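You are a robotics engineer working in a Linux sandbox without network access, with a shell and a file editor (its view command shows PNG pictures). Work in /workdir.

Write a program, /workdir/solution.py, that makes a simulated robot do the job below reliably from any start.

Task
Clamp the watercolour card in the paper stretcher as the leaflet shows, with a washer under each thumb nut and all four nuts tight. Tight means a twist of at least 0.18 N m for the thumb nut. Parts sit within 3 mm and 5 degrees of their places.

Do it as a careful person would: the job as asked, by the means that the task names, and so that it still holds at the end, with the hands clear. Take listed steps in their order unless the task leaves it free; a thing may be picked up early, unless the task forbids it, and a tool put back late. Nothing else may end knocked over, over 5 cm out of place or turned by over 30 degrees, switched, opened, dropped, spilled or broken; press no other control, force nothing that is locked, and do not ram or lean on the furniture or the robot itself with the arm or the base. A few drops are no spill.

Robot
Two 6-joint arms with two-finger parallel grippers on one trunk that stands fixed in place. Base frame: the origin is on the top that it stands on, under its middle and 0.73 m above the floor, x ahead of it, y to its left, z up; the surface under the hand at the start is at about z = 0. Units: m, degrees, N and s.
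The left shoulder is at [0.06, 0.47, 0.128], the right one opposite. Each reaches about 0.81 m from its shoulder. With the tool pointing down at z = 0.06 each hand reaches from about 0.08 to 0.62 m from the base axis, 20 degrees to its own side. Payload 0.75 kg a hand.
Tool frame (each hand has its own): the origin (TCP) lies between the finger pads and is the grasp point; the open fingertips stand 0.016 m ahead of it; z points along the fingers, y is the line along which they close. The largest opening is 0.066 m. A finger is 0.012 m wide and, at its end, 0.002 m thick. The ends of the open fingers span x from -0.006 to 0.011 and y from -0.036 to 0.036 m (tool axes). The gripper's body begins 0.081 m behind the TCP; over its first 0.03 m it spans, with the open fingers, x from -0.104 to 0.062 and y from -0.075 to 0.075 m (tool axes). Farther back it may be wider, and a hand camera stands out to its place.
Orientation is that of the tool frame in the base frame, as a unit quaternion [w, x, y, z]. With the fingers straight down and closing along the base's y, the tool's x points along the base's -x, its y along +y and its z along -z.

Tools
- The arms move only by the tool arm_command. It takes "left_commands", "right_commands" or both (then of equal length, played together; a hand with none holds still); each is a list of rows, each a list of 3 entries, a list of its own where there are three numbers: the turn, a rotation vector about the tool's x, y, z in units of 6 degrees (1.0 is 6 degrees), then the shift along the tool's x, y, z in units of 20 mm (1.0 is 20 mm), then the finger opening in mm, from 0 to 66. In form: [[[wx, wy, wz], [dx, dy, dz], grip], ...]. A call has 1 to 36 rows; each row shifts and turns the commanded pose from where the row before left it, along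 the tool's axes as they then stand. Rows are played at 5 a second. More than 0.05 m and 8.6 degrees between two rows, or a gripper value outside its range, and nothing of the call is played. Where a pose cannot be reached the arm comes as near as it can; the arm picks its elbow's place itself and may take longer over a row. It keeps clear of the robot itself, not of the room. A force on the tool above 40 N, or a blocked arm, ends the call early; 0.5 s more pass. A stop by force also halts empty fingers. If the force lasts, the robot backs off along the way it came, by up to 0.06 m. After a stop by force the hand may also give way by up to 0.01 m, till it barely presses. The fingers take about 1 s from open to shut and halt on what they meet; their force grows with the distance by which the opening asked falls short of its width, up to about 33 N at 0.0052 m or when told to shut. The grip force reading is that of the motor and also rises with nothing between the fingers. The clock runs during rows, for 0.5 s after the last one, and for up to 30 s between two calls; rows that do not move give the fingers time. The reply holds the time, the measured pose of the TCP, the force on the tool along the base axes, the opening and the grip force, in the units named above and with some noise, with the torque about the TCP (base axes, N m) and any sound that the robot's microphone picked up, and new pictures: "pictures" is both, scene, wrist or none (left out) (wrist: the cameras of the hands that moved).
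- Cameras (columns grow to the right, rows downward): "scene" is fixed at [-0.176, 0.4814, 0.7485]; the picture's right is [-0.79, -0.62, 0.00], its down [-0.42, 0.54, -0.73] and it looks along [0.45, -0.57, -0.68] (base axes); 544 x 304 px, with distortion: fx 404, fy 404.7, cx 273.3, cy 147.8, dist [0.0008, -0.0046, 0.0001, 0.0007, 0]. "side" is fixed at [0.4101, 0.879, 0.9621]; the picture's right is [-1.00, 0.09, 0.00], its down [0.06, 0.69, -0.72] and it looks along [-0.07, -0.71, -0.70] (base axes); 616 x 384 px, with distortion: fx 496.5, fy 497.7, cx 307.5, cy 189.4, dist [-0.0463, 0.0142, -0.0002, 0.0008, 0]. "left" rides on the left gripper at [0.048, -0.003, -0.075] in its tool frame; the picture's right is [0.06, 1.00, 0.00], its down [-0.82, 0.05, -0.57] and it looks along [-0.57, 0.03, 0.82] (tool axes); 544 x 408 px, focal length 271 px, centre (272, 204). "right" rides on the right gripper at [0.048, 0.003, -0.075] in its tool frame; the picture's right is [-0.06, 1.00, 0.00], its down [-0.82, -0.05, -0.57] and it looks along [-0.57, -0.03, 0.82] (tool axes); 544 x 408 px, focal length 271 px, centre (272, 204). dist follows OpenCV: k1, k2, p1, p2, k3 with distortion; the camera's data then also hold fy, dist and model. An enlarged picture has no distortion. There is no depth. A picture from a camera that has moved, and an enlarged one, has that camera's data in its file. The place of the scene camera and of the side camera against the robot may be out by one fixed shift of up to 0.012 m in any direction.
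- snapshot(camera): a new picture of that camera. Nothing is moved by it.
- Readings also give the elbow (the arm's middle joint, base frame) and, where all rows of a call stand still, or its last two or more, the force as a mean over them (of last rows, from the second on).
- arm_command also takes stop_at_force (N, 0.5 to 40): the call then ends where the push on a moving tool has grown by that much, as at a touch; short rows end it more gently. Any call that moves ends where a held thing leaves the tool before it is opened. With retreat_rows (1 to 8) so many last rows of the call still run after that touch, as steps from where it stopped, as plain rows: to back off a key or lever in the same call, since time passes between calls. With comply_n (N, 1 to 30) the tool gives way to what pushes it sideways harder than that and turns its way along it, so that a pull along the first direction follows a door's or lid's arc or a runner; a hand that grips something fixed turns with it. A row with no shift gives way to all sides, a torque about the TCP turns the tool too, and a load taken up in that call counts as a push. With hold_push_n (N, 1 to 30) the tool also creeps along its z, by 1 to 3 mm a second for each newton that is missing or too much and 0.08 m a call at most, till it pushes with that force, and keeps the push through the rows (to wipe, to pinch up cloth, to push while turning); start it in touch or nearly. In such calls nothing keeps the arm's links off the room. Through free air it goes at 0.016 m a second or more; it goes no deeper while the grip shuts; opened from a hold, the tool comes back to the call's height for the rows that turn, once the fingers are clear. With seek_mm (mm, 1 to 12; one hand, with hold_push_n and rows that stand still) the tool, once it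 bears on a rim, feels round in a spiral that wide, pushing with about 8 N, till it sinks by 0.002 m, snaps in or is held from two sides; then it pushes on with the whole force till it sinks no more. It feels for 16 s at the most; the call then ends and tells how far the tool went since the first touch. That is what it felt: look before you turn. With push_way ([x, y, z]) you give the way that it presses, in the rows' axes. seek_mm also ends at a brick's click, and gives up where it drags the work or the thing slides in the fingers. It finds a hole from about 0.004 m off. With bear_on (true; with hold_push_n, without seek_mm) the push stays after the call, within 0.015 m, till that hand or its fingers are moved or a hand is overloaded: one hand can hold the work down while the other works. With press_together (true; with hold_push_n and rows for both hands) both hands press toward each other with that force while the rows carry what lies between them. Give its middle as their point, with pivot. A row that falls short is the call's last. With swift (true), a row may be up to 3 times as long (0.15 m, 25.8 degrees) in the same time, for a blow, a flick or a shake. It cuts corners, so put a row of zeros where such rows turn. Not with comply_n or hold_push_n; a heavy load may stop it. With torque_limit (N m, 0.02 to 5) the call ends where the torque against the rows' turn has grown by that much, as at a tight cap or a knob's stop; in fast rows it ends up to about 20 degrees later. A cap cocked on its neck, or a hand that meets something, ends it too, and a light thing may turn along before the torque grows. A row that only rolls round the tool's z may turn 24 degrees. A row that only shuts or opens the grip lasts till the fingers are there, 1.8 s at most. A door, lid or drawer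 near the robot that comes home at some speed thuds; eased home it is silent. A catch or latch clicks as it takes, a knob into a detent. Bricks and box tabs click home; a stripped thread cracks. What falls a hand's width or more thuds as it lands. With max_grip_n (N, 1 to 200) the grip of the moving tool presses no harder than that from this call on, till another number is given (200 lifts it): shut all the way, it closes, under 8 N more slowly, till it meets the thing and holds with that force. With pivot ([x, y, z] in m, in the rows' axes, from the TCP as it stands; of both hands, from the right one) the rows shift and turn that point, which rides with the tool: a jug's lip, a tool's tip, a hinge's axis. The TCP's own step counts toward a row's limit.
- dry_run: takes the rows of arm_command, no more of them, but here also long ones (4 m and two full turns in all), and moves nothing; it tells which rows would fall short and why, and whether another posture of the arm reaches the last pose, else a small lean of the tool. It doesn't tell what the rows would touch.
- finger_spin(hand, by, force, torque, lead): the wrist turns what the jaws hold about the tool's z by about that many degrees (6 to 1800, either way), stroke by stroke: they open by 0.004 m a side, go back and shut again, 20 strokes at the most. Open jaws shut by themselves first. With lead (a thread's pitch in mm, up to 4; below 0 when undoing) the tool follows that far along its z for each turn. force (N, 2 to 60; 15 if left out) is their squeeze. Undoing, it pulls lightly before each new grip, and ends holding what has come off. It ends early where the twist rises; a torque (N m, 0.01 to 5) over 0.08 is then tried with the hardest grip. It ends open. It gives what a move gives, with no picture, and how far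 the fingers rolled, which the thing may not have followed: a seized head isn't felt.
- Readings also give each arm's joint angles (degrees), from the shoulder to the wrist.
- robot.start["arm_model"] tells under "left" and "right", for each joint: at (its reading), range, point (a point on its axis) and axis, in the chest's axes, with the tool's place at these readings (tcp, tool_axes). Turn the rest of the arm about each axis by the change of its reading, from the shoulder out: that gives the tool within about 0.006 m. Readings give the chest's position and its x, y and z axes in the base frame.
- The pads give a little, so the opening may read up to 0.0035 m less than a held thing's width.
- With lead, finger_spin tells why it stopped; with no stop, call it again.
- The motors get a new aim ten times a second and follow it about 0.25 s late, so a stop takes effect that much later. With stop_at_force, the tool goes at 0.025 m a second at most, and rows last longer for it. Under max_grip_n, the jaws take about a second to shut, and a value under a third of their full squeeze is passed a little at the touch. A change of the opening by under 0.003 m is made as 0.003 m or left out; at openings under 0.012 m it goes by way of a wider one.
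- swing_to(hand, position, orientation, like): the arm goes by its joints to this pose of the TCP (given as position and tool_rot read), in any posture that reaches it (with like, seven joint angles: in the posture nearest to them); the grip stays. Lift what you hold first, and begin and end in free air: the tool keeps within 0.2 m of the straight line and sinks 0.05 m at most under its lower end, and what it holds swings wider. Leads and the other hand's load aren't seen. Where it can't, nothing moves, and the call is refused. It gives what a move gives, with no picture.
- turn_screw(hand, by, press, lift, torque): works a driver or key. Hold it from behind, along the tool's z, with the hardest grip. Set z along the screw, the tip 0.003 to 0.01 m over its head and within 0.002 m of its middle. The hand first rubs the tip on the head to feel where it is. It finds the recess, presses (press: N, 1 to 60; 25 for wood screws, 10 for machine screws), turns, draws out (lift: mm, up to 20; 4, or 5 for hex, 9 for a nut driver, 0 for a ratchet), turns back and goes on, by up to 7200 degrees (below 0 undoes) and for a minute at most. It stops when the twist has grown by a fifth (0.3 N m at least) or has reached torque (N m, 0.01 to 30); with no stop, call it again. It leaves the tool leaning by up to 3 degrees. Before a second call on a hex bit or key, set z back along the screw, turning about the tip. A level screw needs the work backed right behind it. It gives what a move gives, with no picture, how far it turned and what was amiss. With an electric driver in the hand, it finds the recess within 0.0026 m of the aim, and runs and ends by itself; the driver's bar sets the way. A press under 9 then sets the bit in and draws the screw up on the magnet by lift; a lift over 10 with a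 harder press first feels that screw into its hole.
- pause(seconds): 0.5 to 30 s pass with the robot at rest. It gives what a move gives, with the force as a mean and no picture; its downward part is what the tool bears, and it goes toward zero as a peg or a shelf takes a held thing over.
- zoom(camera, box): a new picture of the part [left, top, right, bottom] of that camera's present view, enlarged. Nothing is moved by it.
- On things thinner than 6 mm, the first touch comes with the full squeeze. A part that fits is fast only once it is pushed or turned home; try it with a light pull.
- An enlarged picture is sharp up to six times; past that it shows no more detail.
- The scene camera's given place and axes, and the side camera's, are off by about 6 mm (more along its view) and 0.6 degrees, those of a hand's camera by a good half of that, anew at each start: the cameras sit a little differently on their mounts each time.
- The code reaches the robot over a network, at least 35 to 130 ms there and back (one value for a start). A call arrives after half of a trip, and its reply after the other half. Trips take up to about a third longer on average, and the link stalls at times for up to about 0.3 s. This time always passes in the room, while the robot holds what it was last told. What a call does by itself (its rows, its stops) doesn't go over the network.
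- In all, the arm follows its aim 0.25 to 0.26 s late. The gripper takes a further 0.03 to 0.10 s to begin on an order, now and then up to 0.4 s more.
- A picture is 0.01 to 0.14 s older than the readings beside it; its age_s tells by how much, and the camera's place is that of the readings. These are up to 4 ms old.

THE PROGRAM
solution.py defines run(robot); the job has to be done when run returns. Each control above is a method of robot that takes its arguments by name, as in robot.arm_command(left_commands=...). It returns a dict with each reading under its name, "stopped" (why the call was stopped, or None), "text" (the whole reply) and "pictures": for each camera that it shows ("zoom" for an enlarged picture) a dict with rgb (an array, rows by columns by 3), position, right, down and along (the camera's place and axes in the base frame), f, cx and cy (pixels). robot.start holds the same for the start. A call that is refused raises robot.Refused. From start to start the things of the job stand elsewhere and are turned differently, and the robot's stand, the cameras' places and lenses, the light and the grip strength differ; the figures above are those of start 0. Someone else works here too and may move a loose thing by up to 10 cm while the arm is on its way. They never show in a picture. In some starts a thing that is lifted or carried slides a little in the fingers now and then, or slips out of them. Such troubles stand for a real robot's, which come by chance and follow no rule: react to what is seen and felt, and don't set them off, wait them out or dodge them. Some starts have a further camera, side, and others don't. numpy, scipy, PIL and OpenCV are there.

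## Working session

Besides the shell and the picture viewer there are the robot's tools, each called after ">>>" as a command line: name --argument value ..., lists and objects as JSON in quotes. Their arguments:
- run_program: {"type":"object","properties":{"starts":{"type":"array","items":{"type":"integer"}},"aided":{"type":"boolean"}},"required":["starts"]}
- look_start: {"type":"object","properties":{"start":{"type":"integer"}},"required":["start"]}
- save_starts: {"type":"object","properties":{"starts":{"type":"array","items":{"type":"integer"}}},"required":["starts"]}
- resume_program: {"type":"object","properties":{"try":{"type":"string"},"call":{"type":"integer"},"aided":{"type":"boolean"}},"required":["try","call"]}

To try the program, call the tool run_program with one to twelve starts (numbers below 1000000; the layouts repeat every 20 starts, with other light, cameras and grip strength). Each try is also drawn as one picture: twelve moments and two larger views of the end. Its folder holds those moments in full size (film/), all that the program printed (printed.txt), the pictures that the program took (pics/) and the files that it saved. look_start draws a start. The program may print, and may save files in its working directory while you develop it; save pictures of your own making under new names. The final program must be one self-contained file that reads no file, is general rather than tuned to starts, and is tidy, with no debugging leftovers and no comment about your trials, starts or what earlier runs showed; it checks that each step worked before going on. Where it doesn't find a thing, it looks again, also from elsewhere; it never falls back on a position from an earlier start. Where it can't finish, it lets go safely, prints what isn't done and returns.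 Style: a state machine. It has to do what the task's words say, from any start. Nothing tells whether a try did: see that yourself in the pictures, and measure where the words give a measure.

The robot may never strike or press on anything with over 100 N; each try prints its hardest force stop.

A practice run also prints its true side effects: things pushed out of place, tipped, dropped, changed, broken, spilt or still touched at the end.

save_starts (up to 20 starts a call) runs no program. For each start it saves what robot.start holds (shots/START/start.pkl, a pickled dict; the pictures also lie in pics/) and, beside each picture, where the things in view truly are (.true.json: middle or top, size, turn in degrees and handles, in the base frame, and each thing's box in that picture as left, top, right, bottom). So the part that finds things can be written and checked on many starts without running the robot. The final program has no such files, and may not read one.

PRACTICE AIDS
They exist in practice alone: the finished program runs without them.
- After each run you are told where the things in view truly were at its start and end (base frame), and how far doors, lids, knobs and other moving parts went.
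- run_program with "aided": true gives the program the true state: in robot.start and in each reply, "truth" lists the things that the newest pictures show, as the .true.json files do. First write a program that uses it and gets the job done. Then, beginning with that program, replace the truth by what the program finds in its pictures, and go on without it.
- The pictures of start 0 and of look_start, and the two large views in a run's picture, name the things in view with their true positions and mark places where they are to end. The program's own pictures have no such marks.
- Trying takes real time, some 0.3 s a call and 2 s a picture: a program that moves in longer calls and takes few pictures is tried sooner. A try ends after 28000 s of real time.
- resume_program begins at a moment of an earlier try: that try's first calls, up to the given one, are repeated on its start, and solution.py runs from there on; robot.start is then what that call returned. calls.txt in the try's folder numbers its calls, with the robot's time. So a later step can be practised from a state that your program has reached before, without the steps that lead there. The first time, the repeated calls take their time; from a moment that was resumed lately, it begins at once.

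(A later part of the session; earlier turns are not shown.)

```bash
cd /workdir; cat dev/src/50_arm.py dev/src/55_room.py dev/src/58_parts.py
```

```text
# ---------------------------------------------------------------- an arm

class Trouble(Exception):
    """A step did not go as planned."""


class Arm:
    """One arm with its fingers and its camera. All poses here are true ones, after calibration.

    The joints are soft and have friction, so each is commanded ahead of where it should stand:
    by its droop under gravity, and by half its dead band in the way it is going.
    """

    BAND = np.radians([0.27, 0.6, 0.42, 0.1, 0.17, 0.3])
    DROOP = np.radians([0, -2.4, -2.1, 0, 0, 0])
    STRIDE = np.radians([3.5, 3.5, 4, 6, 6, 7])

    def __init__(self, robot, name):
        self.robot, self.name = robot, name
        start = robot.start
        picture = start["pictures"][name]
        self.chain = Chain(start["arm_model"][name], start["chest position"])
        self.calibration = Calibration(self.chain, inverse(self.reading(start)) @ picture_pose(picture))
        self.gains = white_gains(picture["rgb"])
        self.opening = WIDE_OPEN
        self.command, self.anchored = None, False
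        self.bias, self.way = np.zeros(6), np.zeros(6)
        self.sightings = []
        self.part = self.grip = self.width = None
        self.note(start)
        self.frame = self.view()

    def reading(self, reply):
        w, x, y, z = reply[self.name + "_tool_rot"]
        return pose(reply[self.name + "_position"], Rotation.from_quat([x, y, z, w]).as_matrix())

    def note(self, reply):
        """Takes in a reply; the camera's pose is finer than the other readings."""
        self.reply = reply
        self.picture = (reply.get("pictures") or {}).get(self.name)
        read = self.reading(reply)
        if self.picture is not None:
            read = picture_pose(self.picture) @ inverse(self.calibration.lens)
        self.joints = self.chain.solve(read)
        self.gap = reply[self.name + "_finger_gap"]
        self.force = np.array(reply[self.name + "_force"], float)
        self.torque = np.array(reply[self.name + "_ft_torque"], float)

    @property
    def tool(self):
        return self.calibration.tool(self.joints)

    def solids(self):
        """The hand and the forearm as boxes, for the other arm to keep clear of."""
        fore = self.chain.frames(self.joints)[1]
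        middle = apply(self.tool, -self.chain.hand * UP) - fore[:, 2] * self.chain.fore / 2
        return hand_solids(self.tool) + [solid(pose(middle, fore), (0, 0, self.chain.fore / 2 + 0.04), 0.05)]

    def solve(self, tool, room=0.0):
        """The joints for a pose, or None where it is out of reach."""
        joints = self.calibration.joints(tool)
        return joints if self.chain.room(joints) >= room else None

    def strain(self, tools):
        """How awkward each of a stack of poses is; inf where it is out of reach."""
        errors = self.calibration.errors
        return self.chain.strain(self.chain.solve(inverse(self.calibration.mounting(errors)) @ tools) - errors[:6])

    def reach(self, tool):
        joints = self.solve(tool, -1.0)
        if joints is None:
            raise Trouble(f"the {self.name} arm cannot reach that far")
        return joints

    def effort(self, joints):
        """How far it is to these joints, in degrees of the slowest one."""
        return np.degrees(np.abs((joints - self.joints) * self.STRIDE[0] / self.STRIDE).max())

    def droop(self, joints):
        return self.DROOP * self.chain.levers(joints) + self.bias

    def anchor(self):
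        """Gives the arm an absolute command where it stands, so that rows can count from it."""
        self.command, self.way = self.joints + self.droop(self.joints), np.zeros(6)
        self.anchored = True
        aim = self.chain.forward(self.command)
        x, y, z, w = Rotation.from_matrix(aim[:3, :3]).as_quat().tolist()
        self.note(self.robot.swing_to(hand=self.name, position=aim[:3, 3].tolist(), orientation=[w, x, y, z],
                                      like=list(self.reply[self.name + "_joint angles"])))

    def row(self, start, end):
        step = inverse(start) @ end
        return [(np.degrees(rotvec(step[:3, :3])) / 6).tolist(), (step[:3, 3] / 0.02).tolist(),
                1000 * float(np.clip(self.opening, 0, WIDE_OPEN))]

    def send(self, aims, look=False, **options):
        """Sends commanded poses as rows. Returns why the arm stopped early, or None."""
        rows = [self.row(*pair) for pair in zip(aims, aims[1:])]
        for first in range(0, len(rows), 36):
            pictures = {"pictures": "wrist"} if look and first + 36 >= len(rows) else {}
            self.note(self.robot.arm_command(**{self.name + "_commands": rows[first:first + 36]},
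                                             **pictures, **options))
            cause = self.reply["stopped"] or ("out of reach" if "out of reach" in self.reply["text"] else None)
            if cause:
                self.command, self.way = self.joints + self.droop(self.joints), np.zeros(6)
                self.anchored = False
                if self.part and "left the tool" in cause:
                    self.lose()
                return cause
        return None

    def lose(self):
        """Takes note that the held part has slipped out, and lies somewhere below."""
        place = self.tool @ self.grip
        self.part.place = pose(np.r_[place[:2, 3], 0.025], about(UP, heading(place[:3, 0])))
        self.part = None

    def play(self, commands, rest=1, **options):
        """Goes through joint commands, and rests for some rows."""
        aims = [self.chain.forward(self.command)]
        for command in commands:
            aims += between(aims[-1], self.chain.forward(command), 0.045, 8.3)
            self.command = command
        return self.send(aims + aims[-1:] * rest, **options)

    def roll(self, degrees, stride, rest=0, **options):
        """Sets the fingers, then turns the last joint alone."""
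        angles = np.linspace(0, degrees, int(abs(degrees) / stride) + 2)
        start = self.chain.forward(self.command)
        self.command = self.command + np.radians([0, 0, 0, 0, 0, degrees])
        return self.send([start @ pose(axes=about(UP, angle)) for angle in [0, *angles] + [degrees] * rest], **options)

    def telling(self, change):
        """The part of a change of the joints that moves the tool; a nearly straight elbow hardly does."""
        here = self.chain.forward(self.joints)
        slopes = np.array([difference(self.chain.forward(self.joints + step), here) / 1e-6
                           for step in 1e-6 * np.eye(6)]) * (0.1, 0.1, 0.1, 1, 1, 1)
        normal = slopes @ slopes.T
        return np.linalg.solve(normal + 0.02 ** 2 * np.eye(6), normal @ change)

    def follow(self, path, free=True, **options):
        """Takes the joints along a path; in free air, the miss at its end corrects the droop."""
        commands, last = [], self.joints
        for joints in path:
            self.way = np.where(np.abs(joints - last) > np.radians(0.04), np.sign(joints - last), self.way)
            last = joints
            commands.append(joints + self.droop(joints) + self.BAND * self.way)
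        cause = self.play(commands, **options)
        if free and not cause:
            self.bias += 0.5 * self.telling(last - self.joints)
        return cause

    def steps(self, start, end):
        count = int(np.abs((end - start) / self.STRIDE).max()) + 1
        return [start + (end - start) * share for share in np.linspace(0, 1, count + 1)[1:]]

    def glide(self, *targets, stride=0.015, **options):
        """Moves the tool along straight lines."""
        tools = [tool for pair in zip((self.tool, *targets), targets) for tool in between(*pair, stride, 5)]
        cause = self.follow([self.reach(tool) for tool in tools], **options)
        if cause:
            raise Trouble(f"the {self.name} arm was stopped: {cause}")

    def miss(self, target, marks):
        """How far the worst of some points of the tool is from its place: sideways, and in height."""
        off = apply(target, marks) - apply(self.tool, marks)
        return np.hypot(off[:, 0], off[:, 1]).max(), np.abs(off[:, 2]).max()

    def settle(self, target, marks, sideways=0.0007, height=0.002, tries=6):
        """Nudges the tool until those points of it are in their places."""
        goal = self.reach(target)
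        for attempt in range(tries):
            if np.all(np.divide(self.miss(target, marks), (sideways, height)) < 1 + 0.12 * attempt):
                return
            self.follow([self.joints + self.telling(goal - self.joints)], look=True)

    def relax(self, lean):
        """Puts the commands in the middle of the dead bands, where the joints do not creep, but for a slight lean."""
        self.way = np.zeros(6)
        self.play([self.reach(shifted(self.tool, lean)) + self.droop(self.joints)], rest=0)

    def set_fingers(self, opening, squeeze=FULL_SQUEEZE, **options):
        """Opens or shuts the fingers where the hand stands."""
        self.opening = opening
        return self.play([], rest=2, max_grip_n=squeeze, **options)

    def shot(self):
        """The newest picture with the joints and the opening that go with it."""
        if self.picture is None:
            self.play([], look=True)
        return self.picture, self.joints, self.gap

    def view(self, shot=None):
        """A picture with the camera's true pose and the fingers masked out."""
        picture, joints, gap = shot or self.shot()
        tool = self.calibration.tool(joints)
        view = View(picture, self.gains, tool @ self.calibration.eye())
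        for side in (-1, 1):
            near, far, back, inner = finger_edges(gap - 0.002, side)
            near, outward = near + (0.001, 0, 0.0007), side * 0.3 * LEFT
            corners = [near, near + side * 0.002 * LEFT, near + 0.028 * back, near + 0.028 * back + outward,
                       far + 0.075 * inner + outward, far + 0.075 * inner, far]
            cv2.fillPoly(view.blind, [view.project(apply(tool, corners)).astype(np.int32)], 1)
        return view

    def sees(self, tool, points):
        """Which points the camera would show past the open fingers with the tool in this pose."""
        local = apply(inverse(tool @ self.calibration.eye()), points)
        return self.frame.shows(self.frame.project(apply(self.frame.camera, local)), 8)

    def aimed(self, axes, point, row, distance):
        """The tool's pose with these axes whose camera has the point on a row of its picture."""
        eye = self.calibration.eye()
        ray = eye[:3, :3] @ unit([0, row, 1])
        return pose(point - axes @ (eye[:3, 3] + distance * ray), axes)


# ---------------------------------------------------------------- what stands in the way

def solid(place, half, radius=0.0):
    """A box whose upright edges are rounded off by a radius, which adds to its size."""
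    return inverse(place), np.array(half, float), radius


def clearance(solids, points, pads=0.0):
    """The least distance from the points to the solids; below zero where they overlap."""
    back, half, radius = (np.array(part) for part in zip(*solids))
    x, y, z = (np.abs(back[:, :3, :3] @ points.T + back[:, :3, 3:]) - half[..., None]).transpose(1, 0, 2)
    flat = np.sqrt(np.maximum(x, 0) ** 2 + np.maximum(y, 0) ** 2) + np.minimum(np.maximum(x, y), 0) - radius[:, None]
    outside = np.sqrt(np.maximum(flat, 0) ** 2 + np.maximum(z, 0) ** 2)
    return (outside + np.minimum(np.maximum(flat, z), 0) - pads).min()


def hand_solids(tool):
    """Fingertips, fingers and body of a nearly shut hand."""
    return [solid(tool @ pose((0.002, 0, -0.002)), (0.017, 0.035, 0.018)),
            solid(tool @ pose((0, 0, -0.05)), (0.033, 0.06, 0.03)),
            solid(tool @ pose((-0.02, 0, -0.135)), (0.088, 0.08, 0.06))]


def surroundings(base, shoulders):
    """Table, board and cleats, the robot's own posts, and the zones past the board's edges that the hands keep out of."""
    floor = base @ pose(-BASE_TOP * UP)
    return [solid(floor @ pose(-0.1 * UP), (2, 2, 0.1)),
            solid(floor, (*BOARD_HALF, BOARD_TOP)),
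            solid(floor, (BASE_HALF[0] + 0.012, 0.021, BASE_TOP - 0.01)),
            solid(floor, (0.021, BASE_HALF[1] + 0.012, BASE_TOP - 0.01)),
            solid(floor @ pose((BOARD_HALF[0] + 0.02, 0, 0), about(LEFT, 35)) @ pose(0.1 * AHEAD), (0.1, 2, 0.4)),
            solid(floor @ pose(-(BOARD_HALF[1] + 0.27) * LEFT), (2, 0.1, 1)),
            solid(floor @ pose((BOARD_HALF[1] + 0.35) * LEFT), (BOARD_HALF[0], 0.3, 0.095)),
            solid(np.eye(4), (0, 0, 1), 0.06),
            *(solid(pose(shoulder), (0, 0, 0.1), 0.09) for shoulder in shoulders)]


def base_solids(base):
    return [solid(base @ pose(-BASE_TOP * UP), (*BASE_HALF, BASE_TOP)),
            *(solid(base @ pose(stud), (0, 0, STUD_HEIGHT), STUD_RADIUS) for stud in STUDS)]


# ---------------------------------------------------------------- the parts

class Grip:
    """A way to hold a part: its pose in the tool's frame, the width between the pads, and how awkward it is."""

    def __init__(self, place, width, cost=0.0):
        self.place, self.width, self.cost = place, width, cost


def pinched(axes, point, at):
    """A part's pose in a tool that has these axes in the part's frame, with a point of the part at a spot."""
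    return pose(np.subtract(at, axes.T @ point), axes.T)


def depth_for(reach, pitch):
    """How far behind the tips a point is held so that their lower corner reaches this far below it."""
    return (reach - TIP_WIDTH / 2 * abs(np.sin(np.radians(pitch)))) / np.cos(np.radians(pitch))


def bar_grips(span):
    """Grips on every face; those from which the hand's camera sees the bar's far end are better."""
    grips = []
    for roll, pitch, offset, short in product((0, 180, 90, -90), range(-40, 41, 10), np.linspace(-0.28, 0.28, 7) * span,
                                              (0.0025, 0.006, 0.009)):
        width, height = (BAR_THICK, BAR_WIDTH) if roll % 180 else (BAR_WIDTH, BAR_THICK)
        at = (TIP_MIDDLE, 0, TIP - depth_for(height / 2 - short, pitch))
        grip = Grip(pinched(about(AHEAD, roll) @ leaning(0, pitch), offset * AHEAD, at), width,
                    0.15 * abs(pitch) + 200 * abs(offset) + 2000 * (short - 0.0025))
        grip.cost += 12 * (angle_between(apply(grip.place, (span + BAR_WIDTH) / 2 * AHEAD) - LENS, UP) > 69)
        grips.append(grip)
    return grips


def washer_grips():
    reach = WASHER_THICK / 2 + 0.0012
    return [Grip(pinched(leaning(0, pitch), (0, 0, 0), (TIP_MIDDLE, 0, TIP - depth_for(reach, pitch))),
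                 2 * WASHER_RADIUS, 0.6 * abs(pitch)) for pitch in range(-24, 25, 4)]


def nut_grips():
    head = (NUT_HEIGHT - NUT_HEAD) / 2 * UP
    return [Grip(pinched(leaning(0, pitch), head, (0.001 + 0.002 * abs(np.sin(np.radians(pitch))), 0, TIP - depth)),
                 2 * NUT_RADIUS, 0.1 * abs(pitch) + 1500 * (0.0075 - depth))
            for pitch in range(-180, 180, 5) for depth in (0.0075, 0.0055, 0.0035, 0.0015)]


def tipped(tilts):
    """Axes that lean by each of the tilts, in so many directions."""
    return [about(UP, 360 * step / count) @ about(AHEAD, tilt) for tilt, count in tilts for step in range(count)]


class Kind:
    """A sort of part: its looks and its bulk, how it may lie and be held, and where it belongs.

    Its mouths are the lower openings of its holes; its twins are the turns that leave it as it is;
    its drop is the height over its seat at which it is let go.
    """

    def __init__(self, name, shape, half, radius, seats, distance, stances, grips=(), mouths=(), drop=0.0):
        self.name, self.shape, self.seats, self.distance = name, shape, seats, distance
        self.stances, self.mouths, self.drop = stances, np.array(mouths, float), drop
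        self.grips = sorted(grips, key=lambda grip: grip.cost)
        self.half, self.radius = np.array(half, float), radius
        self.size = self.half + (radius, radius, 0)
        self.twins = np.array([pose(axes=about(UP, angle)) for angle in range(0, 360, 15 if radius else 180)])
        if radius:
            rim = [about(UP, angle)[:, 0] * radius for angle in range(0, 360, 30)]
        else:
            rim = [(x, y, 0) for x in np.linspace(-half[0], half[0], 25) for y in (-half[1], half[1])]
            rim += [(x, y, 0) for x in (-half[0], half[0]) for y in np.arange(-half[1], half[1], 0.01)]
        self.cloud = np.array([np.add(point, z * UP) for point in rim for z in (-half[2], half[2])])

    def solid(self, place):
        return solid(place, self.half, self.radius)


def bar_kind(name, span, colour, tabs, seats, distance):
    stances = [about(LEFT, pitch) @ about(AHEAD, roll)
               for rolls, pitches in (((0, 180), (0, 11, -11)), ((33, -33, 147, -147, 90, -90), (0,)))
               for pitch in pitches for roll in rolls]
    return Kind(name, bar_shape(span, colour, tabs), ((span + BAR_WIDTH) / 2, BAR_WIDTH / 2, BAR_THICK / 2), 0,
                seats, distance, stances, bar_grips(span),
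                [(side * span / 2, 0, (tabs - 1) * BAR_THICK / 4) for side in (-1, 1)])


CARD = Kind("card", slab_shape(CARD_HALF, CARD_THICK / 2, -CARD_THICK / 2, "white", 0.005),
            (*CARD_HALF, CARD_THICK / 2), 0, [pose(-CARD_THICK / 2 * UP)], 0.26, [np.eye(3)])
LONG_BAR = bar_kind("long bar", LONG_SPAN, "green", -1,
                    [pose((side * SHORT_SPAN / 2, 0, BAR_THICK / 2), about(UP, 90)) for side in (1, -1)], 0.2)
SHORT_BAR = bar_kind("short bar", SHORT_SPAN, "red", 1,
                     [pose((0, side * LONG_SPAN / 2, BAR_THICK / 2)) for side in (1, -1)], 0.18)
WASHER = Kind("washer", washer_shape(), (0, 0, WASHER_THICK / 2), WASHER_RADIUS,
              [pose(stud + (BAR_THICK + WASHER_THICK / 2) * UP) for stud in STUDS], 0.135,
              tipped([(0, 1), (25, 4)]), washer_grips(), [-WASHER_THICK / 2 * UP], 0.003)
NUT = Kind("thumb nut", nut_shape(), (0, 0, NUT_HEIGHT / 2), NUT_RADIUS,
           [pose(stud + (BAR_THICK + WASHER_THICK + NUT_HEIGHT / 2) * UP) for stud in STUDS], 0.14,
           tipped([(0, 1), (180, 1), (35, 8), (90, 12), (145, 6)]), nut_grips(), [-NUT_HEIGHT / 2 * UP],
           THREAD_LENGTH)
KINDS = (CARD, LONG_BAR, SHORT_BAR, WASHER, NUT)


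class Part:
    """One part: where it was last seen, and how far along it is."""

    def __init__(self, kind, place):
        self.kind, self.place = kind, place
        self.seat = None
        self.turned = self.tight = self.done = False
        self.setbacks = 0
```

```bash
cd /workdir; cat dev/src/60_finding.py dev/src/70_cell.py
```

```text
# ---------------------------------------------------------------- finding things

class Plan:
    """The work top from above at some height, pieced together from views."""

    CELL = 0.003

    def __init__(self, views, height, middle=(0.35, -0.07), reach=(0.35, 0.68)):
        self.views = views
        axes = [np.arange(at - far, at + far, self.CELL) for at, far in zip(middle, reach)]
        self.points = np.stack([*np.meshgrid(*axes, indexing="ij"), np.full((len(axes[0]), len(axes[1])), height)], -1)
        self.pixels = [view.project(self.points) for view in views]
        self.weights = []
        for view, pixels in zip(views, self.pixels):
            sight = view.camera[:3, 3] - self.points
            self.weights.append(view.shows(pixels) * (sight[..., 2] / np.linalg.norm(sight, axis=2)) ** 3)

    def layers(self, colour):
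        return [view.sample(view.likely(colour), pixels) for view, pixels in zip(self.views, self.pixels)]

    def blend(self, layers):
        votes = sum(layer * weight for layer, weight in zip(layers, self.weights))
        return (votes / (sum(self.weights) + 0.02)).astype(np.float32)

    def share(self, colour):
        """From -1 to 1: whether each cell has this colour; 0 where no view shows it."""
        layers = [2 * layer - 1 for layer in self.layers(colour)]
        if colour == "brass":
            layers = [np.maximum(layer, 1.3 * view.sample(view.glare, pixels) - 1)
                      for layer, view, pixels in zip(layers, self.views, self.pixels)]
        return self.blend(layers)

    def stencil(self, half, radius, yaw, border):
        """Weights for the mean over a turned and rounded rectangle, less that over a border round it."""
        reach = int((np.hypot(*half) + radius + 1.5 * border) / self.CELL) + 1
        cells = self.CELL * np.stack(np.mgrid[-reach:reach + 1, -reach:reach + 1], -1)
        past = np.abs(cells @ about(UP, yaw)[:2, :2]) - half
        away = np.linalg.norm(np.maximum(past, 0), axis=2) + np.minimum(past.max(2), 0) - radius
        inside = ramp(away, self.CELL / 2, -self.CELL / 2)
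        around = ramp(away, border + self.CELL / 2, border - self.CELL / 2) - inside
        return (inside / inside.sum() - 0.5 * around / around.sum()).astype(np.float32)

    def rate(self, share, half, radius, border):
        """For each cell, how well the outline fits there at the best yaw (1 at most), and that yaw."""
        yaws = np.arange(-90, 90, 180 if radius else 3)
        ratings = np.array([cv2.filter2D(share, -1, self.stencil(np.array(half), radius, yaw, border),
                                         borderType=cv2.BORDER_CONSTANT) for yaw in yaws])
        return ratings.max(0) / 1.5, yaws[ratings.argmax(0)]

    def dark_spots(self):
        """For each cell, by how much a washer there would be darker than all that lies round it."""
        layers = []
        for layer in self.layers("dark"):
            layer = cv2.GaussianBlur(layer, (0, 0), 0.5)
            steps = [np.roll(layer, np.round(2 * way[:2]).astype(int), (0, 1))
                     - np.roll(layer, np.round(4.7 * way[:2]).astype(int), (0, 1))
                     for way in (about(UP, angle)[:, 0] for angle in range(0, 360, 45))]
            layers.append(np.clip(np.sort(steps, 0)[1:3].mean(0) / 0.15, -0.3, 1))
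        return self.blend(layers)


def find_base(views):
    """A wooden rectangle with the board's colour round it, or None."""
    plan = Plan(views, BASE_TOP)
    ratings, yaws = plan.rate((plan.share("wood") - plan.share("board")) / 2, BASE_HALF, 0, 0.03)
    cell = np.unravel_index(ratings.argmax(), ratings.shape)
    if ratings[cell] < 0.3:
        return None
    place = pose(plan.points[cell], about(UP, yaws[cell]))
    shape, doubt = base_shape(), spread([0.01, 0.01, 4], [0.015, 0.015, 0.0001])
    fits = [Fit([view], shape, place @ pose(axes=about(UP, yaw)), doubt, (12, 8, 5, 3))
            for view in views for yaw in (-5, 0, 5)]
    fit = max(fits, key=lambda fit: (fit.support - 0.4) * fit.count)
    if fit.support < 0.6:
        return place
    return pose(np.r_[fit.place[:2, 3], place[2, 3]], about(UP, heading(fit.place[:3, 0])))


def telling_views(kind, views, place, count=3):
    """Those few views that show a part best, and from the most different sides."""
    worth, sights = [], []
    for view in views:
        sight = place[:3, 3] - view.camera[:3, 3]
        shown = view.shows(view.project(apply(place, kind.cloud))).mean()
        worth.append(shown ** 2 * (sight @ view.camera[:3, 2] > 0) * np.sqrt(abs(unit(sight)[2])) / (sight @ sight))
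        sights.append(sight)
    chosen = []
    while len(chosen) < count and max(worth) > 0.5:
        chosen.append(int(np.argmax(worth)))
        worth = [value * ramp(angle_between(sight, sights[chosen[-1]]), 0, 30) for value, sight in zip(worth, sights)]
    return [views[index] for index in chosen]


def rated_fit(kind, views, guess, covariance, reaches, others=()):
    """A fit with a rating from 0 to 1 for how well it explains the views."""
    fit = Fit(views, kind.shape, guess, covariance, reaches, others)
    fit.rating = fit.support
    if kind is not WASHER and views:
        fit.rating = (fit.support + np.mean([overlap(view, kind.shape, fit.place, others) for view in views])) / 2
    return fit


def identify(kind, views, rough, others=()):
    """Tries the ways in which a part may lie about a rough place, and returns the best fit."""
    views = telling_views(kind, views, rough)
    doubt = spread({NUT: 15, CARD: (1, 1, 5)}.get(kind, 6), [0.006, 0.006, 0.008])
    reaches = (12, 7, 4) if kind.radius else (18, 10, 5)
    guesses = [rough @ pose(axes=stance) for stance in kind.stances]
    guesses += [rough @ pose(about(UP, yaw) @ (0.006, 0, 0)) for yaw in range(0, 360, 60) if kind.radius]
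    fits = []
    for guess in guesses:
        fits.append(rated_fit(kind, views, guess, doubt, reaches, others))
        if len(fits) == 2 and max(fit.rating for fit in fits) > 0.9:
            break
    best = sorted(fits, key=lambda fit: -fit.rating)[:3]
    return max((rated_fit(kind, views, fit.place, doubt, (5, 3, 3), others) for fit in best), key=lambda fit: fit.rating)


def search(kind, views, allowed, others=(), **window):
    """Fits of the things that look like this kind of part, the likeliest first."""
    plan = Plan(views, 0.04 if kind is CARD else 0.02, **window)
    if kind is WASHER:
        ratings, yaws = plan.dark_spots(), np.zeros(plan.points.shape[:2])
    else:
        ratings, yaws = plan.rate(plan.share(kind.shape.colour), kind.half[:2], 0.85 * kind.radius,
                                  0.02 if kind is CARD else 0.009)
    ratings = ratings * allowed(plan.points)
    for _ in range(2 * len(kind.seats) + 1):
        cell = np.unravel_index(ratings.argmax(), ratings.shape)
        if ratings[cell] < (0.12 if kind is NUT else 0.3):
            return
        rough = pose(plan.points[cell], about(UP, yaws[cell]))
        yield identify(kind, views, rough, others)
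        ratings[(np.abs(apply(inverse(rough), plan.points)[..., :2]) < kind.size[:2] + 0.008).all(2)] = 0


# ---------------------------------------------------------------- both arms at the work top

class Cell:
    """The two arms and what is known about the things before them."""

    def __init__(self, robot):
        self.robot = robot
        self.left, self.right = self.arms = Arm(robot, "left"), Arm(robot, "right")
        self.base = None
        self.base_shape = base_shape()
        self.room = self.fixed = [solid(np.eye(4), (2, 2, 0.1))]
        self.parts = []
        self.chance, self.restless = np.random.default_rng(0), 0

    def place_base(self, base):
        """Takes note of where the base stands, and with it the parts that are seated on it."""
        for part in self.parts:
            if part.seat is not None:
                part.place = base @ inverse(self.base) @ part.place
        self.base, self.fixed = base, self.room + base_solids(base)

    def add(self, part):
        """Lists a part; a card or washer found well above the board rests on a stand."""
        self.parts.append(part)
        height = part.place[2, 3] - self.base[2, 3] + BASE_TOP
        if part.kind in (CARD, WASHER) and not self.on_base(part) and height > BOARD_TOP + 0.006:
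            half = (CARD_HALF[0] + 0.006, CARD_HALF[1] - 0.039) if part.kind is CARD else (0.004, 0.004)
            self.room.append(solid(part.place @ pose(-(0.02 + part.kind.half[2]) * UP), (*half, 0.019)))
            self.place_base(self.base)

    def on_base(self, part):
        return (np.abs(apply(inverse(self.base), part.place[:3, 3])[:2]) < BASE_HALF).all()

    def free_seats(self, kind):
        taken = [part.seat for part in self.parts if part.kind is kind]
        return [seat for seat in range(len(kind.seats)) if seat not in taken]

    def seat_place(self, part, seat):
        """A seat's pose, turned as the part nearly is."""
        return max(self.base @ part.kind.seats[seat] @ part.kind.twins, key=lambda place: place[:3, 0] @ part.place[:3, 0])

    def seat_under(self, part):
        """The free seat on which a part lies, or None. The card need only lie flat between the studs."""
        kind = part.kind
        sideways, height = {CARD: (0.03, 0.005), NUT: (0.004, THREAD_LENGTH + SEATED)}.get(kind, (0.004, SEATED))
        for seat in self.free_seats(kind):
            off = np.abs(apply(part.place, kind.cloud) - apply(self.seat_place(part, seat), kind.cloud))
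            if off[:, :2].max() < sideways and off[:, 2].max() < height:
                return seat
        return None

    def whim(self):
        """A chance cost, so that a step that has failed is tried another way."""
        return self.chance.uniform(0, self.restless)

    def holder(self, part):
        return next((arm for arm in self.arms if arm.part is part), None)

    def lying(self, without=None):
        return [part for part in self.parts if part is not without and not self.holder(part)]

    def solids(self, without=None):
        return self.fixed + [part.kind.solid(part.place) for part in self.lying(without)]

    def screens(self, without=None):
        """The shapes that may hide a part from a camera."""
        return [(self.base_shape, self.base)] + [(part.kind.shape, part.place) for part in self.lying(without)]

    def other(self, arm):
        return self.left if arm is self.right else self.right

    def obstacles(self, arm):
        """All that an arm has to keep clear of; the other arm counts while it holds a part."""
        other = self.other(arm)
        return self.solids() + (other.solids() + [other.part.kind.solid(other.tool @ other.grip)] if other.part else [])

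    def room_for(self, arm, tool, solids=None):
        """How far a hand in this pose, and what it holds, stay from everything else."""
        points, pads = hand_cloud(round(max(arm.opening, arm.gap), 3))
        if arm.part:
            load = apply(arm.grip, arm.part.kind.cloud)
            points, pads = np.r_[points, load], np.r_[pads, np.zeros(len(load))]
        return clearance(solids or self.obstacles(arm), apply(tool, points), pads)

    def route(self, arm, goal):
        """A path of joints to the goal that climbs over whatever lies between."""
        solids = self.obstacles(arm)
        ends = [arm.tool, arm.calibration.tool(goal)]
        rooms = np.array([self.room_for(arm, end, solids) - 0.002 for end in ends])

        def clear(joints, wanted):
            tool = arm.calibration.tool(joints)
            away = np.array([np.linalg.norm(difference(tool, end) * (0.1, 0.1, 0.1, 1, 1, 1)) for end in ends])
            return self.room_for(arm, tool, solids) >= min(wanted, *(rooms + 10 * (wanted - 0.008) * away))

        for wanted, degrees in product((0.03, 0.015, 0.008), (0, 3, 6, 10, 15, 22, 30)):
            lift = np.radians([0, -degrees, 0, 0, degrees, 0])
            stops = [np.clip(joints + lift, *arm.chain.limits.T) for joints in (arm.joints, goal)] if degrees else []
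            stops = [arm.joints, *stops, goal]
            path = [joints for pair in zip(stops, stops[1:]) for joints in arm.steps(*pair)]
            if all(clear((before + after) / 2, wanted) and clear(after, wanted)
                   for before, after in zip([arm.joints] + path, path)):
                return path
        raise Trouble(f"there is no free way for the {arm.name} arm")

    def travel(self, arm, goal, **options):
        """Takes an arm to the given joints, once the other one is out of its way."""
        if not self.other(arm).part:
            self.park(self.other(arm))
        self.go(arm, goal, **options)

    def go(self, arm, goal, **options):
        if not arm.anchored:
            arm.anchor()
        arm.bias = np.zeros(6)
        if arm.follow(self.route(arm, goal), **options):
            raise Trouble(f"the {arm.name} arm was stopped on its way")

    def park(self, arm):
        goal = arm.chain.solve(pose(np.r_[arm.chain.shoulder[:2] + (0.24, -0.04 * arm.chain.side), 0.24], leaning(0)))
        if np.abs(goal - arm.joints).max() > 0.1:
            self.go(arm, goal, rest=0)

    def viewpoints(self, arm, point, distance, pitches=(-35, -15, 5, 25, 45)):
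        """Joints, tool poses and lines of sight with which the hand's camera looks at a point."""
        for yaw, pitch in product(range(-180, 180, 20), pitches):
            tool = arm.aimed(leaning(yaw, pitch), point, -0.4, distance)
            joints = arm.solve(tool, 3)
            if joints is not None:
                yield joints, tool, point - apply(tool, arm.calibration.eye()[:3, 3])

    def viewpoint(self, arm, points, distance, unlike=(), screens=()):
        """The joints for a clear view of some points, from another side than the given sights; or None."""
        middle, options = points.mean(0), []
        for joints, tool, sight in self.viewpoints(arm, middle, distance):
            cost = (100 * (1 - arm.sees(tool, points).mean()) + 0.4 * abs(angle_between(sight, -UP) - 25)
                    + sum(max(0, 50 - angle_between(sight, other)) for other in unlike)
                    + 0.1 * arm.effort(joints) + 2 * self.whim())
            options.append((cost, joints, tool, middle - sight))
        best = (np.inf, None)
        for cost, joints, tool, eye in sorted(options, key=lambda option: option[0]):
            if cost < best[0] and self.room_for(arm, tool) > 0.015:
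                hidden = [shape.hides(apply(inverse(at), eye), apply(inverse(at), points)) for shape, at in screens]
                best = min(best, (cost + 100 * np.any(hidden, 0).mean(), joints), key=lambda option: option[0])
        return best[1]

    def sight_base(self, arm, shot):
        """The base in a hand's picture as a sighting, or None."""
        view, calibration = arm.view(shot), arm.calibration
        doubt = calibration.doubt(shot[1], self.base) + spread(0.3, 0.001)

        def rating(fit):
            return fit.support * overlap(view, self.base_shape, fit.place) ** 2 * (fit.count > 60)

        fit = Fit([view], self.base_shape, self.base, 4 * doubt, (5, 3, 3))
        for step in np.random.default_rng(0).multivariate_normal(np.zeros(6), doubt + spread(1, 0.003), 10):
            if rating(fit) > 0.8:
                break
            guess = slide_onto(view, self.base_shape, moved(self.base, step), 54)
            other = Fit([view], self.base_shape, guess, 4 * doubt + spread(2, 0.006), (24, 16, 10, 5, 3, 3))
            fit = max(fit, other, key=rating)
        return calibration.sighting(shot[1], self.base, view.camera, fit) if rating(fit) > 0.7 else None

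    def sight_fingers(self, arm, shot):
        view = View(shot[0], arm.gains, arm.calibration.eye())
        fit = Fit([view], fingers_shape(shot[2]), np.eye(4), spread(1, 0.004), (16, 8, 4, 3))
        return arm.calibration.sighting(None, np.eye(4), view.camera, fit) if fit.support > 0.6 else None

    def calibration_postures(self, arm, count):
        """Postures that look at the base and differ as much as they can, a plain one first."""
        postures = []
        for yaw, pitch, roll, distance in product(range(0, 360, 20), (-25, -5, 15), (-20, 0, 20), (0.24, 0.31)):
            tool = arm.aimed(leaning(yaw, pitch, roll), self.base[:3, 3], -0.3, distance)
            joints = arm.solve(tool, 5)
            if joints is not None and self.room_for(arm, tool) > 0.045:
                postures.append(joints)
        chosen = [self.viewpoint(arm, apply(self.base, self.base_shape.points), 0.36)]
        while len(chosen) < count:
            apart = np.linalg.norm((np.array(postures)[:, None] - chosen) * (3, 2, 2, 1.5, 1.5, 0.7), axis=2)
            chosen.append(postures[np.argmax(apart.min(1) + [0.02 * self.whim() for _ in postures])])
        return chosen[:1] + sorted(chosen[1:], key=lambda joints: joints[5])

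    def calibrate(self, arm):
        """Looks at the base from many postures, which have to agree. Returns the shots."""
        shots, sightings = [], []
        arm.calibration = Calibration(arm.chain, arm.calibration.lens)
        for joints in self.calibration_postures(arm, 10):
            self.travel(arm, joints, look=True, rest=2)
            shots.append(arm.shot())
            sightings += filter(None, [self.sight_base(arm, shots[-1])])
            arm.calibration.learn(sightings)
        for _ in range(2):
            bases = list(filter(None, (self.sight_base(arm, shot) for shot in shots)))
            fingers = list(filter(None, (self.sight_fingers(arm, shot) for shot in shots[::3])))
            arm.sightings = bases + fingers
            arm.calibration.learn(arm.sightings)
        if sum(arm.calibration.miss(sighting) < 3 for sighting in bases) < 7 or not fingers:
            raise Trouble(f"the {arm.name} hand's camera cannot make out the stretcher's base")
        return shots
```

```bash
cd /workdir; cat dev/src/72_eyes.py dev/src/75_plan.py
```

```text
# ---------------------------------------------------------------- keeping track of the parts

class Lookout:
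    """Finds the parts with the hands' cameras and keeps the cell's list of them true."""

    def __init__(self, cell):
        self.cell = cell
        self.lookalikes = []

    def allowed(self, kind, without=None):
        """A test for the places where a part of this kind may yet turn up."""
        cell = self.cell
        taken = [(inverse(part.place), part.kind.size[:2] + 0.009 * (kind is WASHER))
                 for part in cell.lying(without) if part.kind is not CARD or kind is CARD]
        taken += [(inverse(place), other.size[:2]) for other, place in self.lookalikes if other is kind]

        def test(points):
            x, y, _ = np.moveaxis(apply(inverse(cell.base), points), -1, 0)
            free = (x > -0.29) & (x < BOARD_HALF[0] + 0.03) & (y > -0.58) & (y < np.where(x < -0.17, 0.5, 0.42))
            for arm in cell.arms:
                free &= np.linalg.norm(points[..., :2] - arm.chain.shoulder[:2], axis=-1) > 0.1
            for back, size in taken:
                free &= (np.abs(apply(back, points)[..., :2]) > size).any(-1)
            return free
        return test

    def missing(self, kind):
        return len(kind.seats) - sum(part.kind is kind for part in self.cell.parts)

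    def gather(self, views):
        """Adds to the list what the views show of the parts that are missing from it."""
        for kind in (CARD, LONG_BAR, SHORT_BAR, NUT, WASHER):
            fits = search(kind, views, self.allowed(kind), self.cell.screens()) if self.missing(kind) else ()
            for fit in sorted(fits, key=lambda fit: -fit.rating):
                say('   candidate', kind.name, '%.2f %.2f' % (fit.rating, fit.weakest), fit.place[:3, 3] * 1000)
                if (self.missing(kind) and fit.rating > 0.6 and (fit.weakest > 0.25 or fit.rating > 0.7)
                        and self.allowed(kind)(fit.place[:3, 3])):
                    self.cell.add(Part(kind, tidied(kind, fit.place)))

    def survey(self, views=()):
        """Looks over the whole work top, and once more from elsewhere if a part is still missing."""
        cell, views = self.cell, list(views)
        spots = apply(cell.base, [(x, y, -0.02) for x in np.arange(-0.28, 0.19, 0.02) for y in np.arange(-0.57, 0.5, 0.02)])
        spots = spots[self.allowed(CARD)(spots) | (np.abs(apply(inverse(cell.base), spots)[:, 1]) < 0.4)]

        def cover(shown, eye):
            sight = eye - spots
            return shown * (sight[:, 2] / np.linalg.norm(sight, axis=1)) ** 3

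        covered = sum(cover(view.shows(view.project(spots)), view.camera[:3, 3]) for view in views)
        for wanted in (0.6, 1.8):
            for arm in sorted(cell.arms, key=lambda arm: abs(arm.tool[1, 3])):
                mine = spots[:, 1] * arm.chain.side > -0.02
                options = [(joints, cover(arm.sees(tool, spots), point - sight))
                           for point in spots[mine][::53] for joints, tool, sight in cell.viewpoints(arm, point, 0.35, (0, 20))
                           if cell.room_for(arm, tool, cell.fixed) > 0.06]
                for _ in range(6):
                    gains = [np.minimum(gain, np.maximum(wanted - covered, 0))[mine].sum() for _, gain in options]
                    best = np.argmax([gain * (1 - arm.effort(joints) / 400) for gain, (joints, _) in zip(gains, options)])
                    if gains[best] < 4:
                        break
                    joints, gain = options.pop(best)
                    arm.opening = WIDE_OPEN
                    cell.travel(arm, joints, look=True)
                    views.append(arm.view())
                    covered = covered + gain
            self.gather(views)
            if not any(self.missing(kind) for kind in KINDS):
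                return

    def views_of(self, arm, points, distance, screens=(), unlike=()):
        """Views of some points from two sides, as far as the arm can get them."""
        views, sights = [], list(unlike)
        for _ in range(2):
            options = (self.cell.viewpoint(arm, points, distance * factor, sights, screens) for factor in (1, 1.3, 1.7))
            joints = next((joints for joints in options if joints is not None), None)
            if joints is not None:
                arm.opening = WIDE_OPEN
                self.cell.travel(arm, joints, look=True)
                views.append(arm.view())
                sights.append(points.mean(0) - views[-1].camera[:3, 3])
        return views

    def close_views(self, arm, part, place, unlike=()):
        return self.views_of(arm, apply(place, part.kind.cloud), part.kind.distance, self.cell.screens(part), unlike)

    def confirm(self, arm, part):
        """Makes sure from the hand's newest picture that a part is still there, and corrects its place."""
        fit = rated_fit(part.kind, [arm.view()], part.place, spread(0.7, [0.002, 0.002, 0.001]), (8, 5, 3),
                        self.cell.screens(part))
        say('   check', part.kind.name, '%.2f %.2f' % (fit.rating, fit.weakest), mm(difference(fit.place, part.place)), true(arm, part=part, place=fit.place))
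        if fit.rating < 0.5 or fit.weakest < 0.2:
            raise Trouble(f"the {part.kind.name} has been moved")
        part.place = shifted(part.place, fit.place[:3, 3] - part.place[:3, 3])

    def check_grip(self, arm, keep=True):
        """Sees how the held part sits in the fingers. A passing strain is not kept as its grip."""
        kind, tool = arm.part.kind, arm.tool
        play = spread((3, 10, 3) if kind.radius else (2, 3, 1), (0.003, 0.0005, 0.003), arm.grip[:3, 3], TIP * UP)
        axes = np.kron(np.eye(2), tool[:3, :3])
        fit = rated_fit(kind, [arm.view()], tool @ arm.grip, axes @ play @ axes.T, (14, 8, 4, 3))
        say('   grip', kind.name, '%.2f %.2f %.2f' % (fit.rating, fit.support, fit.weakest), mm(difference(inverse(tool) @ fit.place, arm.grip)), 'gap %.1f' % (1000 * arm.gap))
        if fit.rating < 0.45 or abs(arm.gap - arm.width) > 0.004:
            raise Trouble(f"the {kind.name} is not where it should be in the fingers")
        arm.part.place = fit.place
        if keep:
            arm.grip = inverse(tool) @ fit.place

    def measure_card(self, arm):
        """The other hand looks how the card sits in the fingers."""
        card, tool = arm.part, arm.tool
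        views = self.close_views(self.cell.other(arm), card, tool @ arm.grip)
        doubt = spread(4, 0.006, apply(tool, arm.grip[:3, 3]), apply(tool, TIP * UP))
        fit = rated_fit(CARD, views, tool @ arm.grip, doubt, (24, 14, 8, 5, 3))
        say('   measured %.2f %.2f' % (fit.rating, fit.weakest), len(views), mm(difference(fit.place, tool @ arm.grip)), true(arm, place=fit.place))
        if fit.rating < 0.55:
            raise Trouble("the card is not where it should be in the fingers")
        card.place, arm.grip = fit.place, inverse(tool) @ fit.place

    def fit_base(self, views, guess, doubt, reaches):
        """A fit of the base together with the bars that are home on it."""
        cell = self.cell
        bars = [part for part in cell.parts if part.done and part.kind in (LONG_BAR, SHORT_BAR)]
        others = [(part.kind.shape, part.place) for part in cell.parts if part not in bars]
        return Fit(views, cell.base_shape, guess, doubt, reaches, others, [(bar.kind.shape, bar.kind.seats[bar.seat]) for bar in bars])

    def track_base(self, views):
        """Follows the base, which has some play between its cleats."""
        fit = self.fit_base(views, self.cell.base, spread((0.01, 0.01, 0.5), (0.0015, 0.0015, 0.0001)), (10, 6, 4, 3))
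        say('   base %.2f %.2f' % (fit.support, fit.weakest), fit.count, mm(difference(fit.place, self.cell.base)))
        if fit.support > 0.5:
            self.cell.place_base(fit.place)

    def refind_base(self, arm):
        """Looks at the whole base from two sides, in case it has been pushed out of its cleats."""
        cell, doubt = self.cell, spread((0.01, 0.01, 3), (0.01, 0.01, 0.0001))
        views = self.views_of(arm, apply(cell.base, cell.base_shape.points[::4]), 0.36)
        steps = [np.zeros(6), *cell.chance.multivariate_normal(np.zeros(6), doubt, 8)]
        fit = max((self.fit_base(views, moved(cell.base, step), doubt, (18, 10, 5, 3)) for step in steps),
                  key=lambda fit: fit.support + fit.weakest)
        say('   refound base %.2f %.2f' % (fit.support, fit.weakest), fit.count, mm(difference(fit.place, cell.base)))
        if fit.support > 0.55 and fit.weakest > 0.3:
            cell.place_base(fit.place)

    def follow_nut(self, arm, nut):
        """Finds a nut on its stud in the hand's newest picture; the base may have given way."""
        view = arm.view()
        fit = max((rated_fit(NUT, [view], guess, spread(0.5, 0.003), (14, 8, 4, 3))
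                   for guess in (nut.place, slide_onto(view, NUT.shape, nut.place, 30))), key=lambda fit: fit.rating)
        say('      nut %.2f' % fit.rating, 1000 * apply(inverse(arm.tool), fit.place[:3, 3]), true(arm, part=nut, place=fit.place))
        if fit.rating < 0.6:
            raise Trouble("a thumb nut is not between the fingers")
        nut.place = shifted(nut.place, fit.place[:3, 3] - nut.place[:3, 3])

    def seat_miss(self, arm, part):
        """How far the corners of a part on a seat are from their places, in the base's axes; None if it is not there."""
        cell, kind, views = self.cell, part.kind, []
        for _ in range(2):
            sights = [part.place[:3, 3] - view.camera[:3, 3] for view in views]
            views = self.close_views(arm, part, cell.base @ kind.seats[part.seat], sights)
            self.track_base(views)
            goal = cell.seat_place(part, part.seat)
            guess = part.place if kind is CARD else shifted(goal, (kind is NUT and not part.tight) * THREAD_LENGTH * UP)
            doubt = spread((1, 1, 3), (0.005, 0.005, 0.001)) if kind is CARD else spread((3, 3, 0.5), (0.001, 0.001, 0.004))
            fit = rated_fit(kind, views, guess, doubt, (12, 7, 4, 3), cell.screens(part))
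            say('   seated? %.2f %.2f' % (fit.rating, fit.weakest), len(views), mm(difference(fit.place, goal)), true(arm, part=part, place=fit.place))
            if fit.rating > 0.55:
                part.place = fit.place
                return (apply(fit.place, kind.cloud) - apply(goal, kind.cloud)) @ cell.base[:3, :3]
        return None

    def inspect(self, arm, part):
        """Takes a close look at a part from two sides; follows it if it has been moved."""
        cell, kind = self.cell, part.kind
        for _ in range(3):
            views = self.close_views(arm, part, part.place)
            if not views:
                break
            rough = pose(part.place[:3, 3], about(UP, heading(part.place[:3, 0])))
            fit = identify(kind, views, rough, cell.screens(part))
            alone = [rated_fit(kind, [view], fit.place, spread(0.5, 0.0007), (3,), cell.screens(part)).rating for view in views]
            say('   inspect',kind.name,fit.place[:3,3]*1000,'tilt %.0f'%angle_between(fit.place[:3,2],UP),'%.2f'%fit.rating,np.array(alone))
            if fit.rating > 0.68 and alone[-1] > 0.55:
                part.place = tidied(kind, fit.place)
                return
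            window = {"middle": part.place[:2, 3], "reach": [0.13 + kind.size.max()] * 2}
            fit = next((fit for fit in search(kind, views[-1:], self.allowed(kind, part), cell.screens(part), **window)
                        if fit.rating > 0.6), None)
            if fit is None:
                break
            part.place = fit.place
        cell.parts.remove(part)
        if kind is WASHER:
            self.lookalikes = self.lookalikes[-5:] + [(kind, part.place)]
        raise Trouble(f"a {kind.name} is not where it was seen")


# ---------------------------------------------------------------- choosing arms and grips

def way_out(tool):
    """The steepest way up that runs along the pads; straight back if they lie nearly level."""
    roll = tool[..., 2:3, 1]
    return np.where(np.abs(roll) < 0.65, (UP - roll * tool[..., :3, 1]) / np.sqrt(1.0001 - roll ** 2), -tool[..., :3, 2])


def tidied(kind, place):
    """A measured pose without the slight lean that is only noise; round parts get a level y axis."""
    axis = place[:3, 2] * (np.sign(place[2, 2]) if kind is WASHER else 1)
    level = {WASHER: 14, NUT: 7}.get(kind, 2.5)
    for upright in (UP, -UP):
        axis = upright if angle_between(axis, upright) < level else axis
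    if not kind.radius:
        return pose(place[:3, 3], swing(place[:3, 2], axis) @ place[:3, :3])
    return pose(place[:3, 3], about(UP, heading(axis)) @ about(LEFT, angle_between(axis, UP)))


def cheapest(options, default=None):
    return min(options, key=lambda option: option[0], default=default)


class Move:
    """One arm takes a part in one grip and brings it to a goal: a seat, a place to rest, or the other hand."""

    def __init__(self, cost, arm, grip, twin, goal, seat=None, aloft=False):
        self.cost, self.arm, self.grip, self.twin = cost, arm, grip, twin
        self.goal, self.seat, self.aloft = goal, seat, aloft


class Planner:
    """Finds the least awkward way to get a part to a free seat, or to a place on the way there."""

    RELAY = 20

    def __init__(self, cell):
        self.cell = cell

    def hold(self, arm, kind, place, grip, solids, limit=np.inf, rise=HOVER, lowest=-0.6):
        """The cost and the twin of the best pose in which an arm has a part at a place; inf if none beats the limit."""
        tools = place @ kind.twins @ inverse(grip.place)
        best = (np.inf, None)
        if tools[:, 2, 2].min() > lowest:
            return best
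        above = tools.copy()
        above[:, :3, 3] += rise * way_out(tools)
        costs = np.array([1, 0.5]) @ arm.strain(np.r_[tools, above]).reshape(2, -1)
        costs += np.where(tools[:, 2, 2] > lowest, np.inf, 6 * np.arccos(-0.9999 * tools[:, 2, 2]) + 20 * abs(tools[:, 2, 1]))
        points, pads = hand_cloud(round(grip.width + FINGER_ROOM, 3))
        for index in np.argsort(costs):
            if costs[index] >= min(limit, best[0] - 2):
                break
            hand, way = apply(tools[index], points), way_out(tools[index])
            if clearance(solids, hand + 0.002 * (kind is WASHER) * way, pads) > 0.0002:
                tight = ramp(clearance(solids, hand + 0.007 * way, pads), 0.005, 0)
                best = cheapest([best, (costs[index] + 12 * tight, kind.twins[index])])
        return best

    def seat_goals(self, kind):
        """Where a part is let go at each free seat."""
        return [(0, shifted(self.cell.base @ kind.seats[seat], kind.drop * UP), seat) for seat in self.cell.free_seats(kind)]

    def carry(self, part, goals, grips, limit=np.inf):
        """The best move to one of the goals, which are given as (cost, place, seat); or None."""
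        kind, solids, best = part.kind, self.cell.solids(part), None
        giver = self.cell.holder(part)
        around = {"solids": solids + giver.solids(), "lowest": 0.5} if giver else {"solids": solids}
        for grip, arm in product(grips, self.cell.arms):
            if arm is not giver and goals and grip.cost + goals[0][0] < limit:
                taking, twin = self.hold(arm, kind, part.place, grip, limit=limit - grip.cost - goals[0][0], **around)
                for cost, goal, seat in goals:
                    cost += grip.cost + taking + self.cell.whim()
                    if cost < limit:
                        cost += self.hold(arm, kind, goal, grip, solids, limit - cost)[0]
                    if cost < limit:
                        best, limit = Move(cost, arm, grip, twin, goal, seat), cost
        return best

    def seating_grips(self, part, arm, grips):
        """Those of the grips in which an arm can seat a part, as (cost, arm, grip), the best first."""
        solids, goals = self.cell.solids(part), self.seat_goals(part.kind)
        options = [(grip.cost + min(self.hold(arm, part.kind, goal, grip, solids)[0] for _, goal, _ in goals), arm, grip)
                   for grip in grips]
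        return sorted((option for option in options if option[0] < np.inf), key=lambda option: option[0])

    def rests(self, part, stances, onward):
        """The best free and flat places to lay a part in some stance, for one of (cost, arm, grip) to follow."""
        cell, kind, solids, spots, goals = self.cell, part.kind, self.cell.solids(part), [], []
        for x, y, (level, cost) in product(np.arange(-0.225, 0.12, 0.03), np.arange(-0.3, 0.36, 0.02),
                                           ((BOARD_TOP, 0), (0, 3), (BASE_TOP, 15))):
            spot = apply(cell.base, (x, y, level - BASE_TOP))
            if clearance(solids, spot[None] + 0.03 * UP) > 0.024 and clearance(cell.fixed, spot[None] - 0.002 * UP) < 0:
                spots.append((cost + 20 * np.linalg.norm(spot - part.place[:3, 3]), spot))
        for (cost, spot), stance in product(sorted(spots, key=lambda option: option[0]), stances):
            axes, cost = cell.base[:3, :3] @ stance, cost + self.RELAY
            place = pose(spot - (kind.cloud @ axes.T)[:, 2].min() * UP, axes)
            worst = further = goals[15][0] - cost if len(goals) > 15 else np.inf
            for extra, arm, grip in onward:
                if extra < further:
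                    further = min(further, extra + self.hold(arm, kind, place, grip, solids, further - extra)[0])
            outline = (kind.cloud * (1 + 0.005 / kind.size)) @ axes.T * (1, 1, 0) + spot
            if (further < worst and clearance(solids, outline + 0.005 * UP) > 0.003
                    and all(clearance(cell.fixed, point[None]) < 0 for point in outline[::6] - 0.002 * UP)):
                goals.append((cost + further, shifted(place, 0.0015 * UP), None))
                goals.sort(key=lambda goal: goal[0])
        return goals[:24]

    def meeting(self, part):
        """A move that holds a bar out in the air, so that the other hand can take it by another face."""
        cell, kind, pairs = self.cell, part.kind, []
        points, pads = hand_cloud(round(BAR_WIDTH + FINGER_ROOM, 3))
        for giver in cell.arms:
            takes = [(grip.cost, grip, *self.hold(giver, kind, part.place, grip, cell.solids(part))) for grip in kind.grips]
            takes = sorted((take for take in takes if take[2] < np.inf), key=lambda take: take[0] + take[2])
            puts = self.seating_grips(part, cell.other(giver), kind.grips)
            for (own, first, taking, twin), (putting, _, second), other in product(takes[:40], puts[:40], kind.twins):
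                tools = inverse(first.place), other @ inverse(second.place)
                if clearance(hand_solids(tools[0]), apply(tools[1], points), pads) > 0.012:
                    pairs.append((own + taking + putting, giver, first, twin, tools))
        best = None
        for cost, giver, grip, twin, tools in sorted(pairs, key=lambda pair: pair[0])[:20]:
            for y, yaw, roll in product((-0.05, 0, 0.05), range(0, 360, 45), range(0, 360, 45)):
                place = pose((cell.base[0, 3] - 0.03, y, 0.18), about(UP, yaw) @ about(AHEAD, roll))
                hands = [(arm, place @ tool) for arm, tool in zip((giver, cell.other(giver)), tools)]
                if all(tool[2, 2] < 0.1 and tool[1, 2] * arm.chain.side < 0.1 for arm, tool in hands):
                    total = cost + sum(arm.strain(tool) for arm, tool in hands)
                    if total < (best.cost if best else np.inf):
                        best = Move(total, giver, grip, twin, place, aloft=True)
        return best

    def relay(self, part, stances, onward, limit=np.inf):
        """A move to a place of rest. A nut may be let go a little askew, and then tips into its stance."""
        goals = self.rests(part, stances, onward)
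        move = self.carry(part, goals, part.kind.grips, limit)
        if move or part.kind is not NUT or limit < np.inf:
            return move
        askew = [(cost, shifted(place @ pose(axes=axes), 0.002 * UP), None)
                 for cost, place, _ in goals[:8] for axes in tipped([(18, 8)])]
        return self.carry(part, askew, part.kind.grips)

    def plan(self, part):
        """The next move of a bar, washer or nut. A nut can only be seated when held nearly along its axis."""
        kind = part.kind
        seating = [grip for grip in kind.grips if grip.place[2, 2] < (-0.97 if kind is NUT else -0.5)]
        move = self.carry(part, self.seat_goals(kind), seating)
        if self.cell.holder(part) or (move and move.cost < self.RELAY + 20):
            return move
        onward = [option for arm in self.cell.arms for option in self.seating_grips(part, arm, seating[:40])[:3]]
        if part.place[2, 2] > -0.5:
            stances = [np.eye(3)] if kind.radius else [np.eye(3), about(UP, 90)]
            move = self.relay(part, stances, onward, move.cost - 5 if move else np.inf) or move
        if move or kind is WASHER:
            return move
        if kind is not NUT:
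            return self.meeting(part)
        onward = [(0, arm, grip) for arm, grip in product(self.cell.arms, kind.grips)
                  if abs(angle_between(grip.place[:3, 2], -UP) - 45) < 1 and grip.cost < 8]
        return self.relay(part, [about(UP, yaw) @ about(LEFT, 90) for yaw in range(0, 360, 45)], onward)
```

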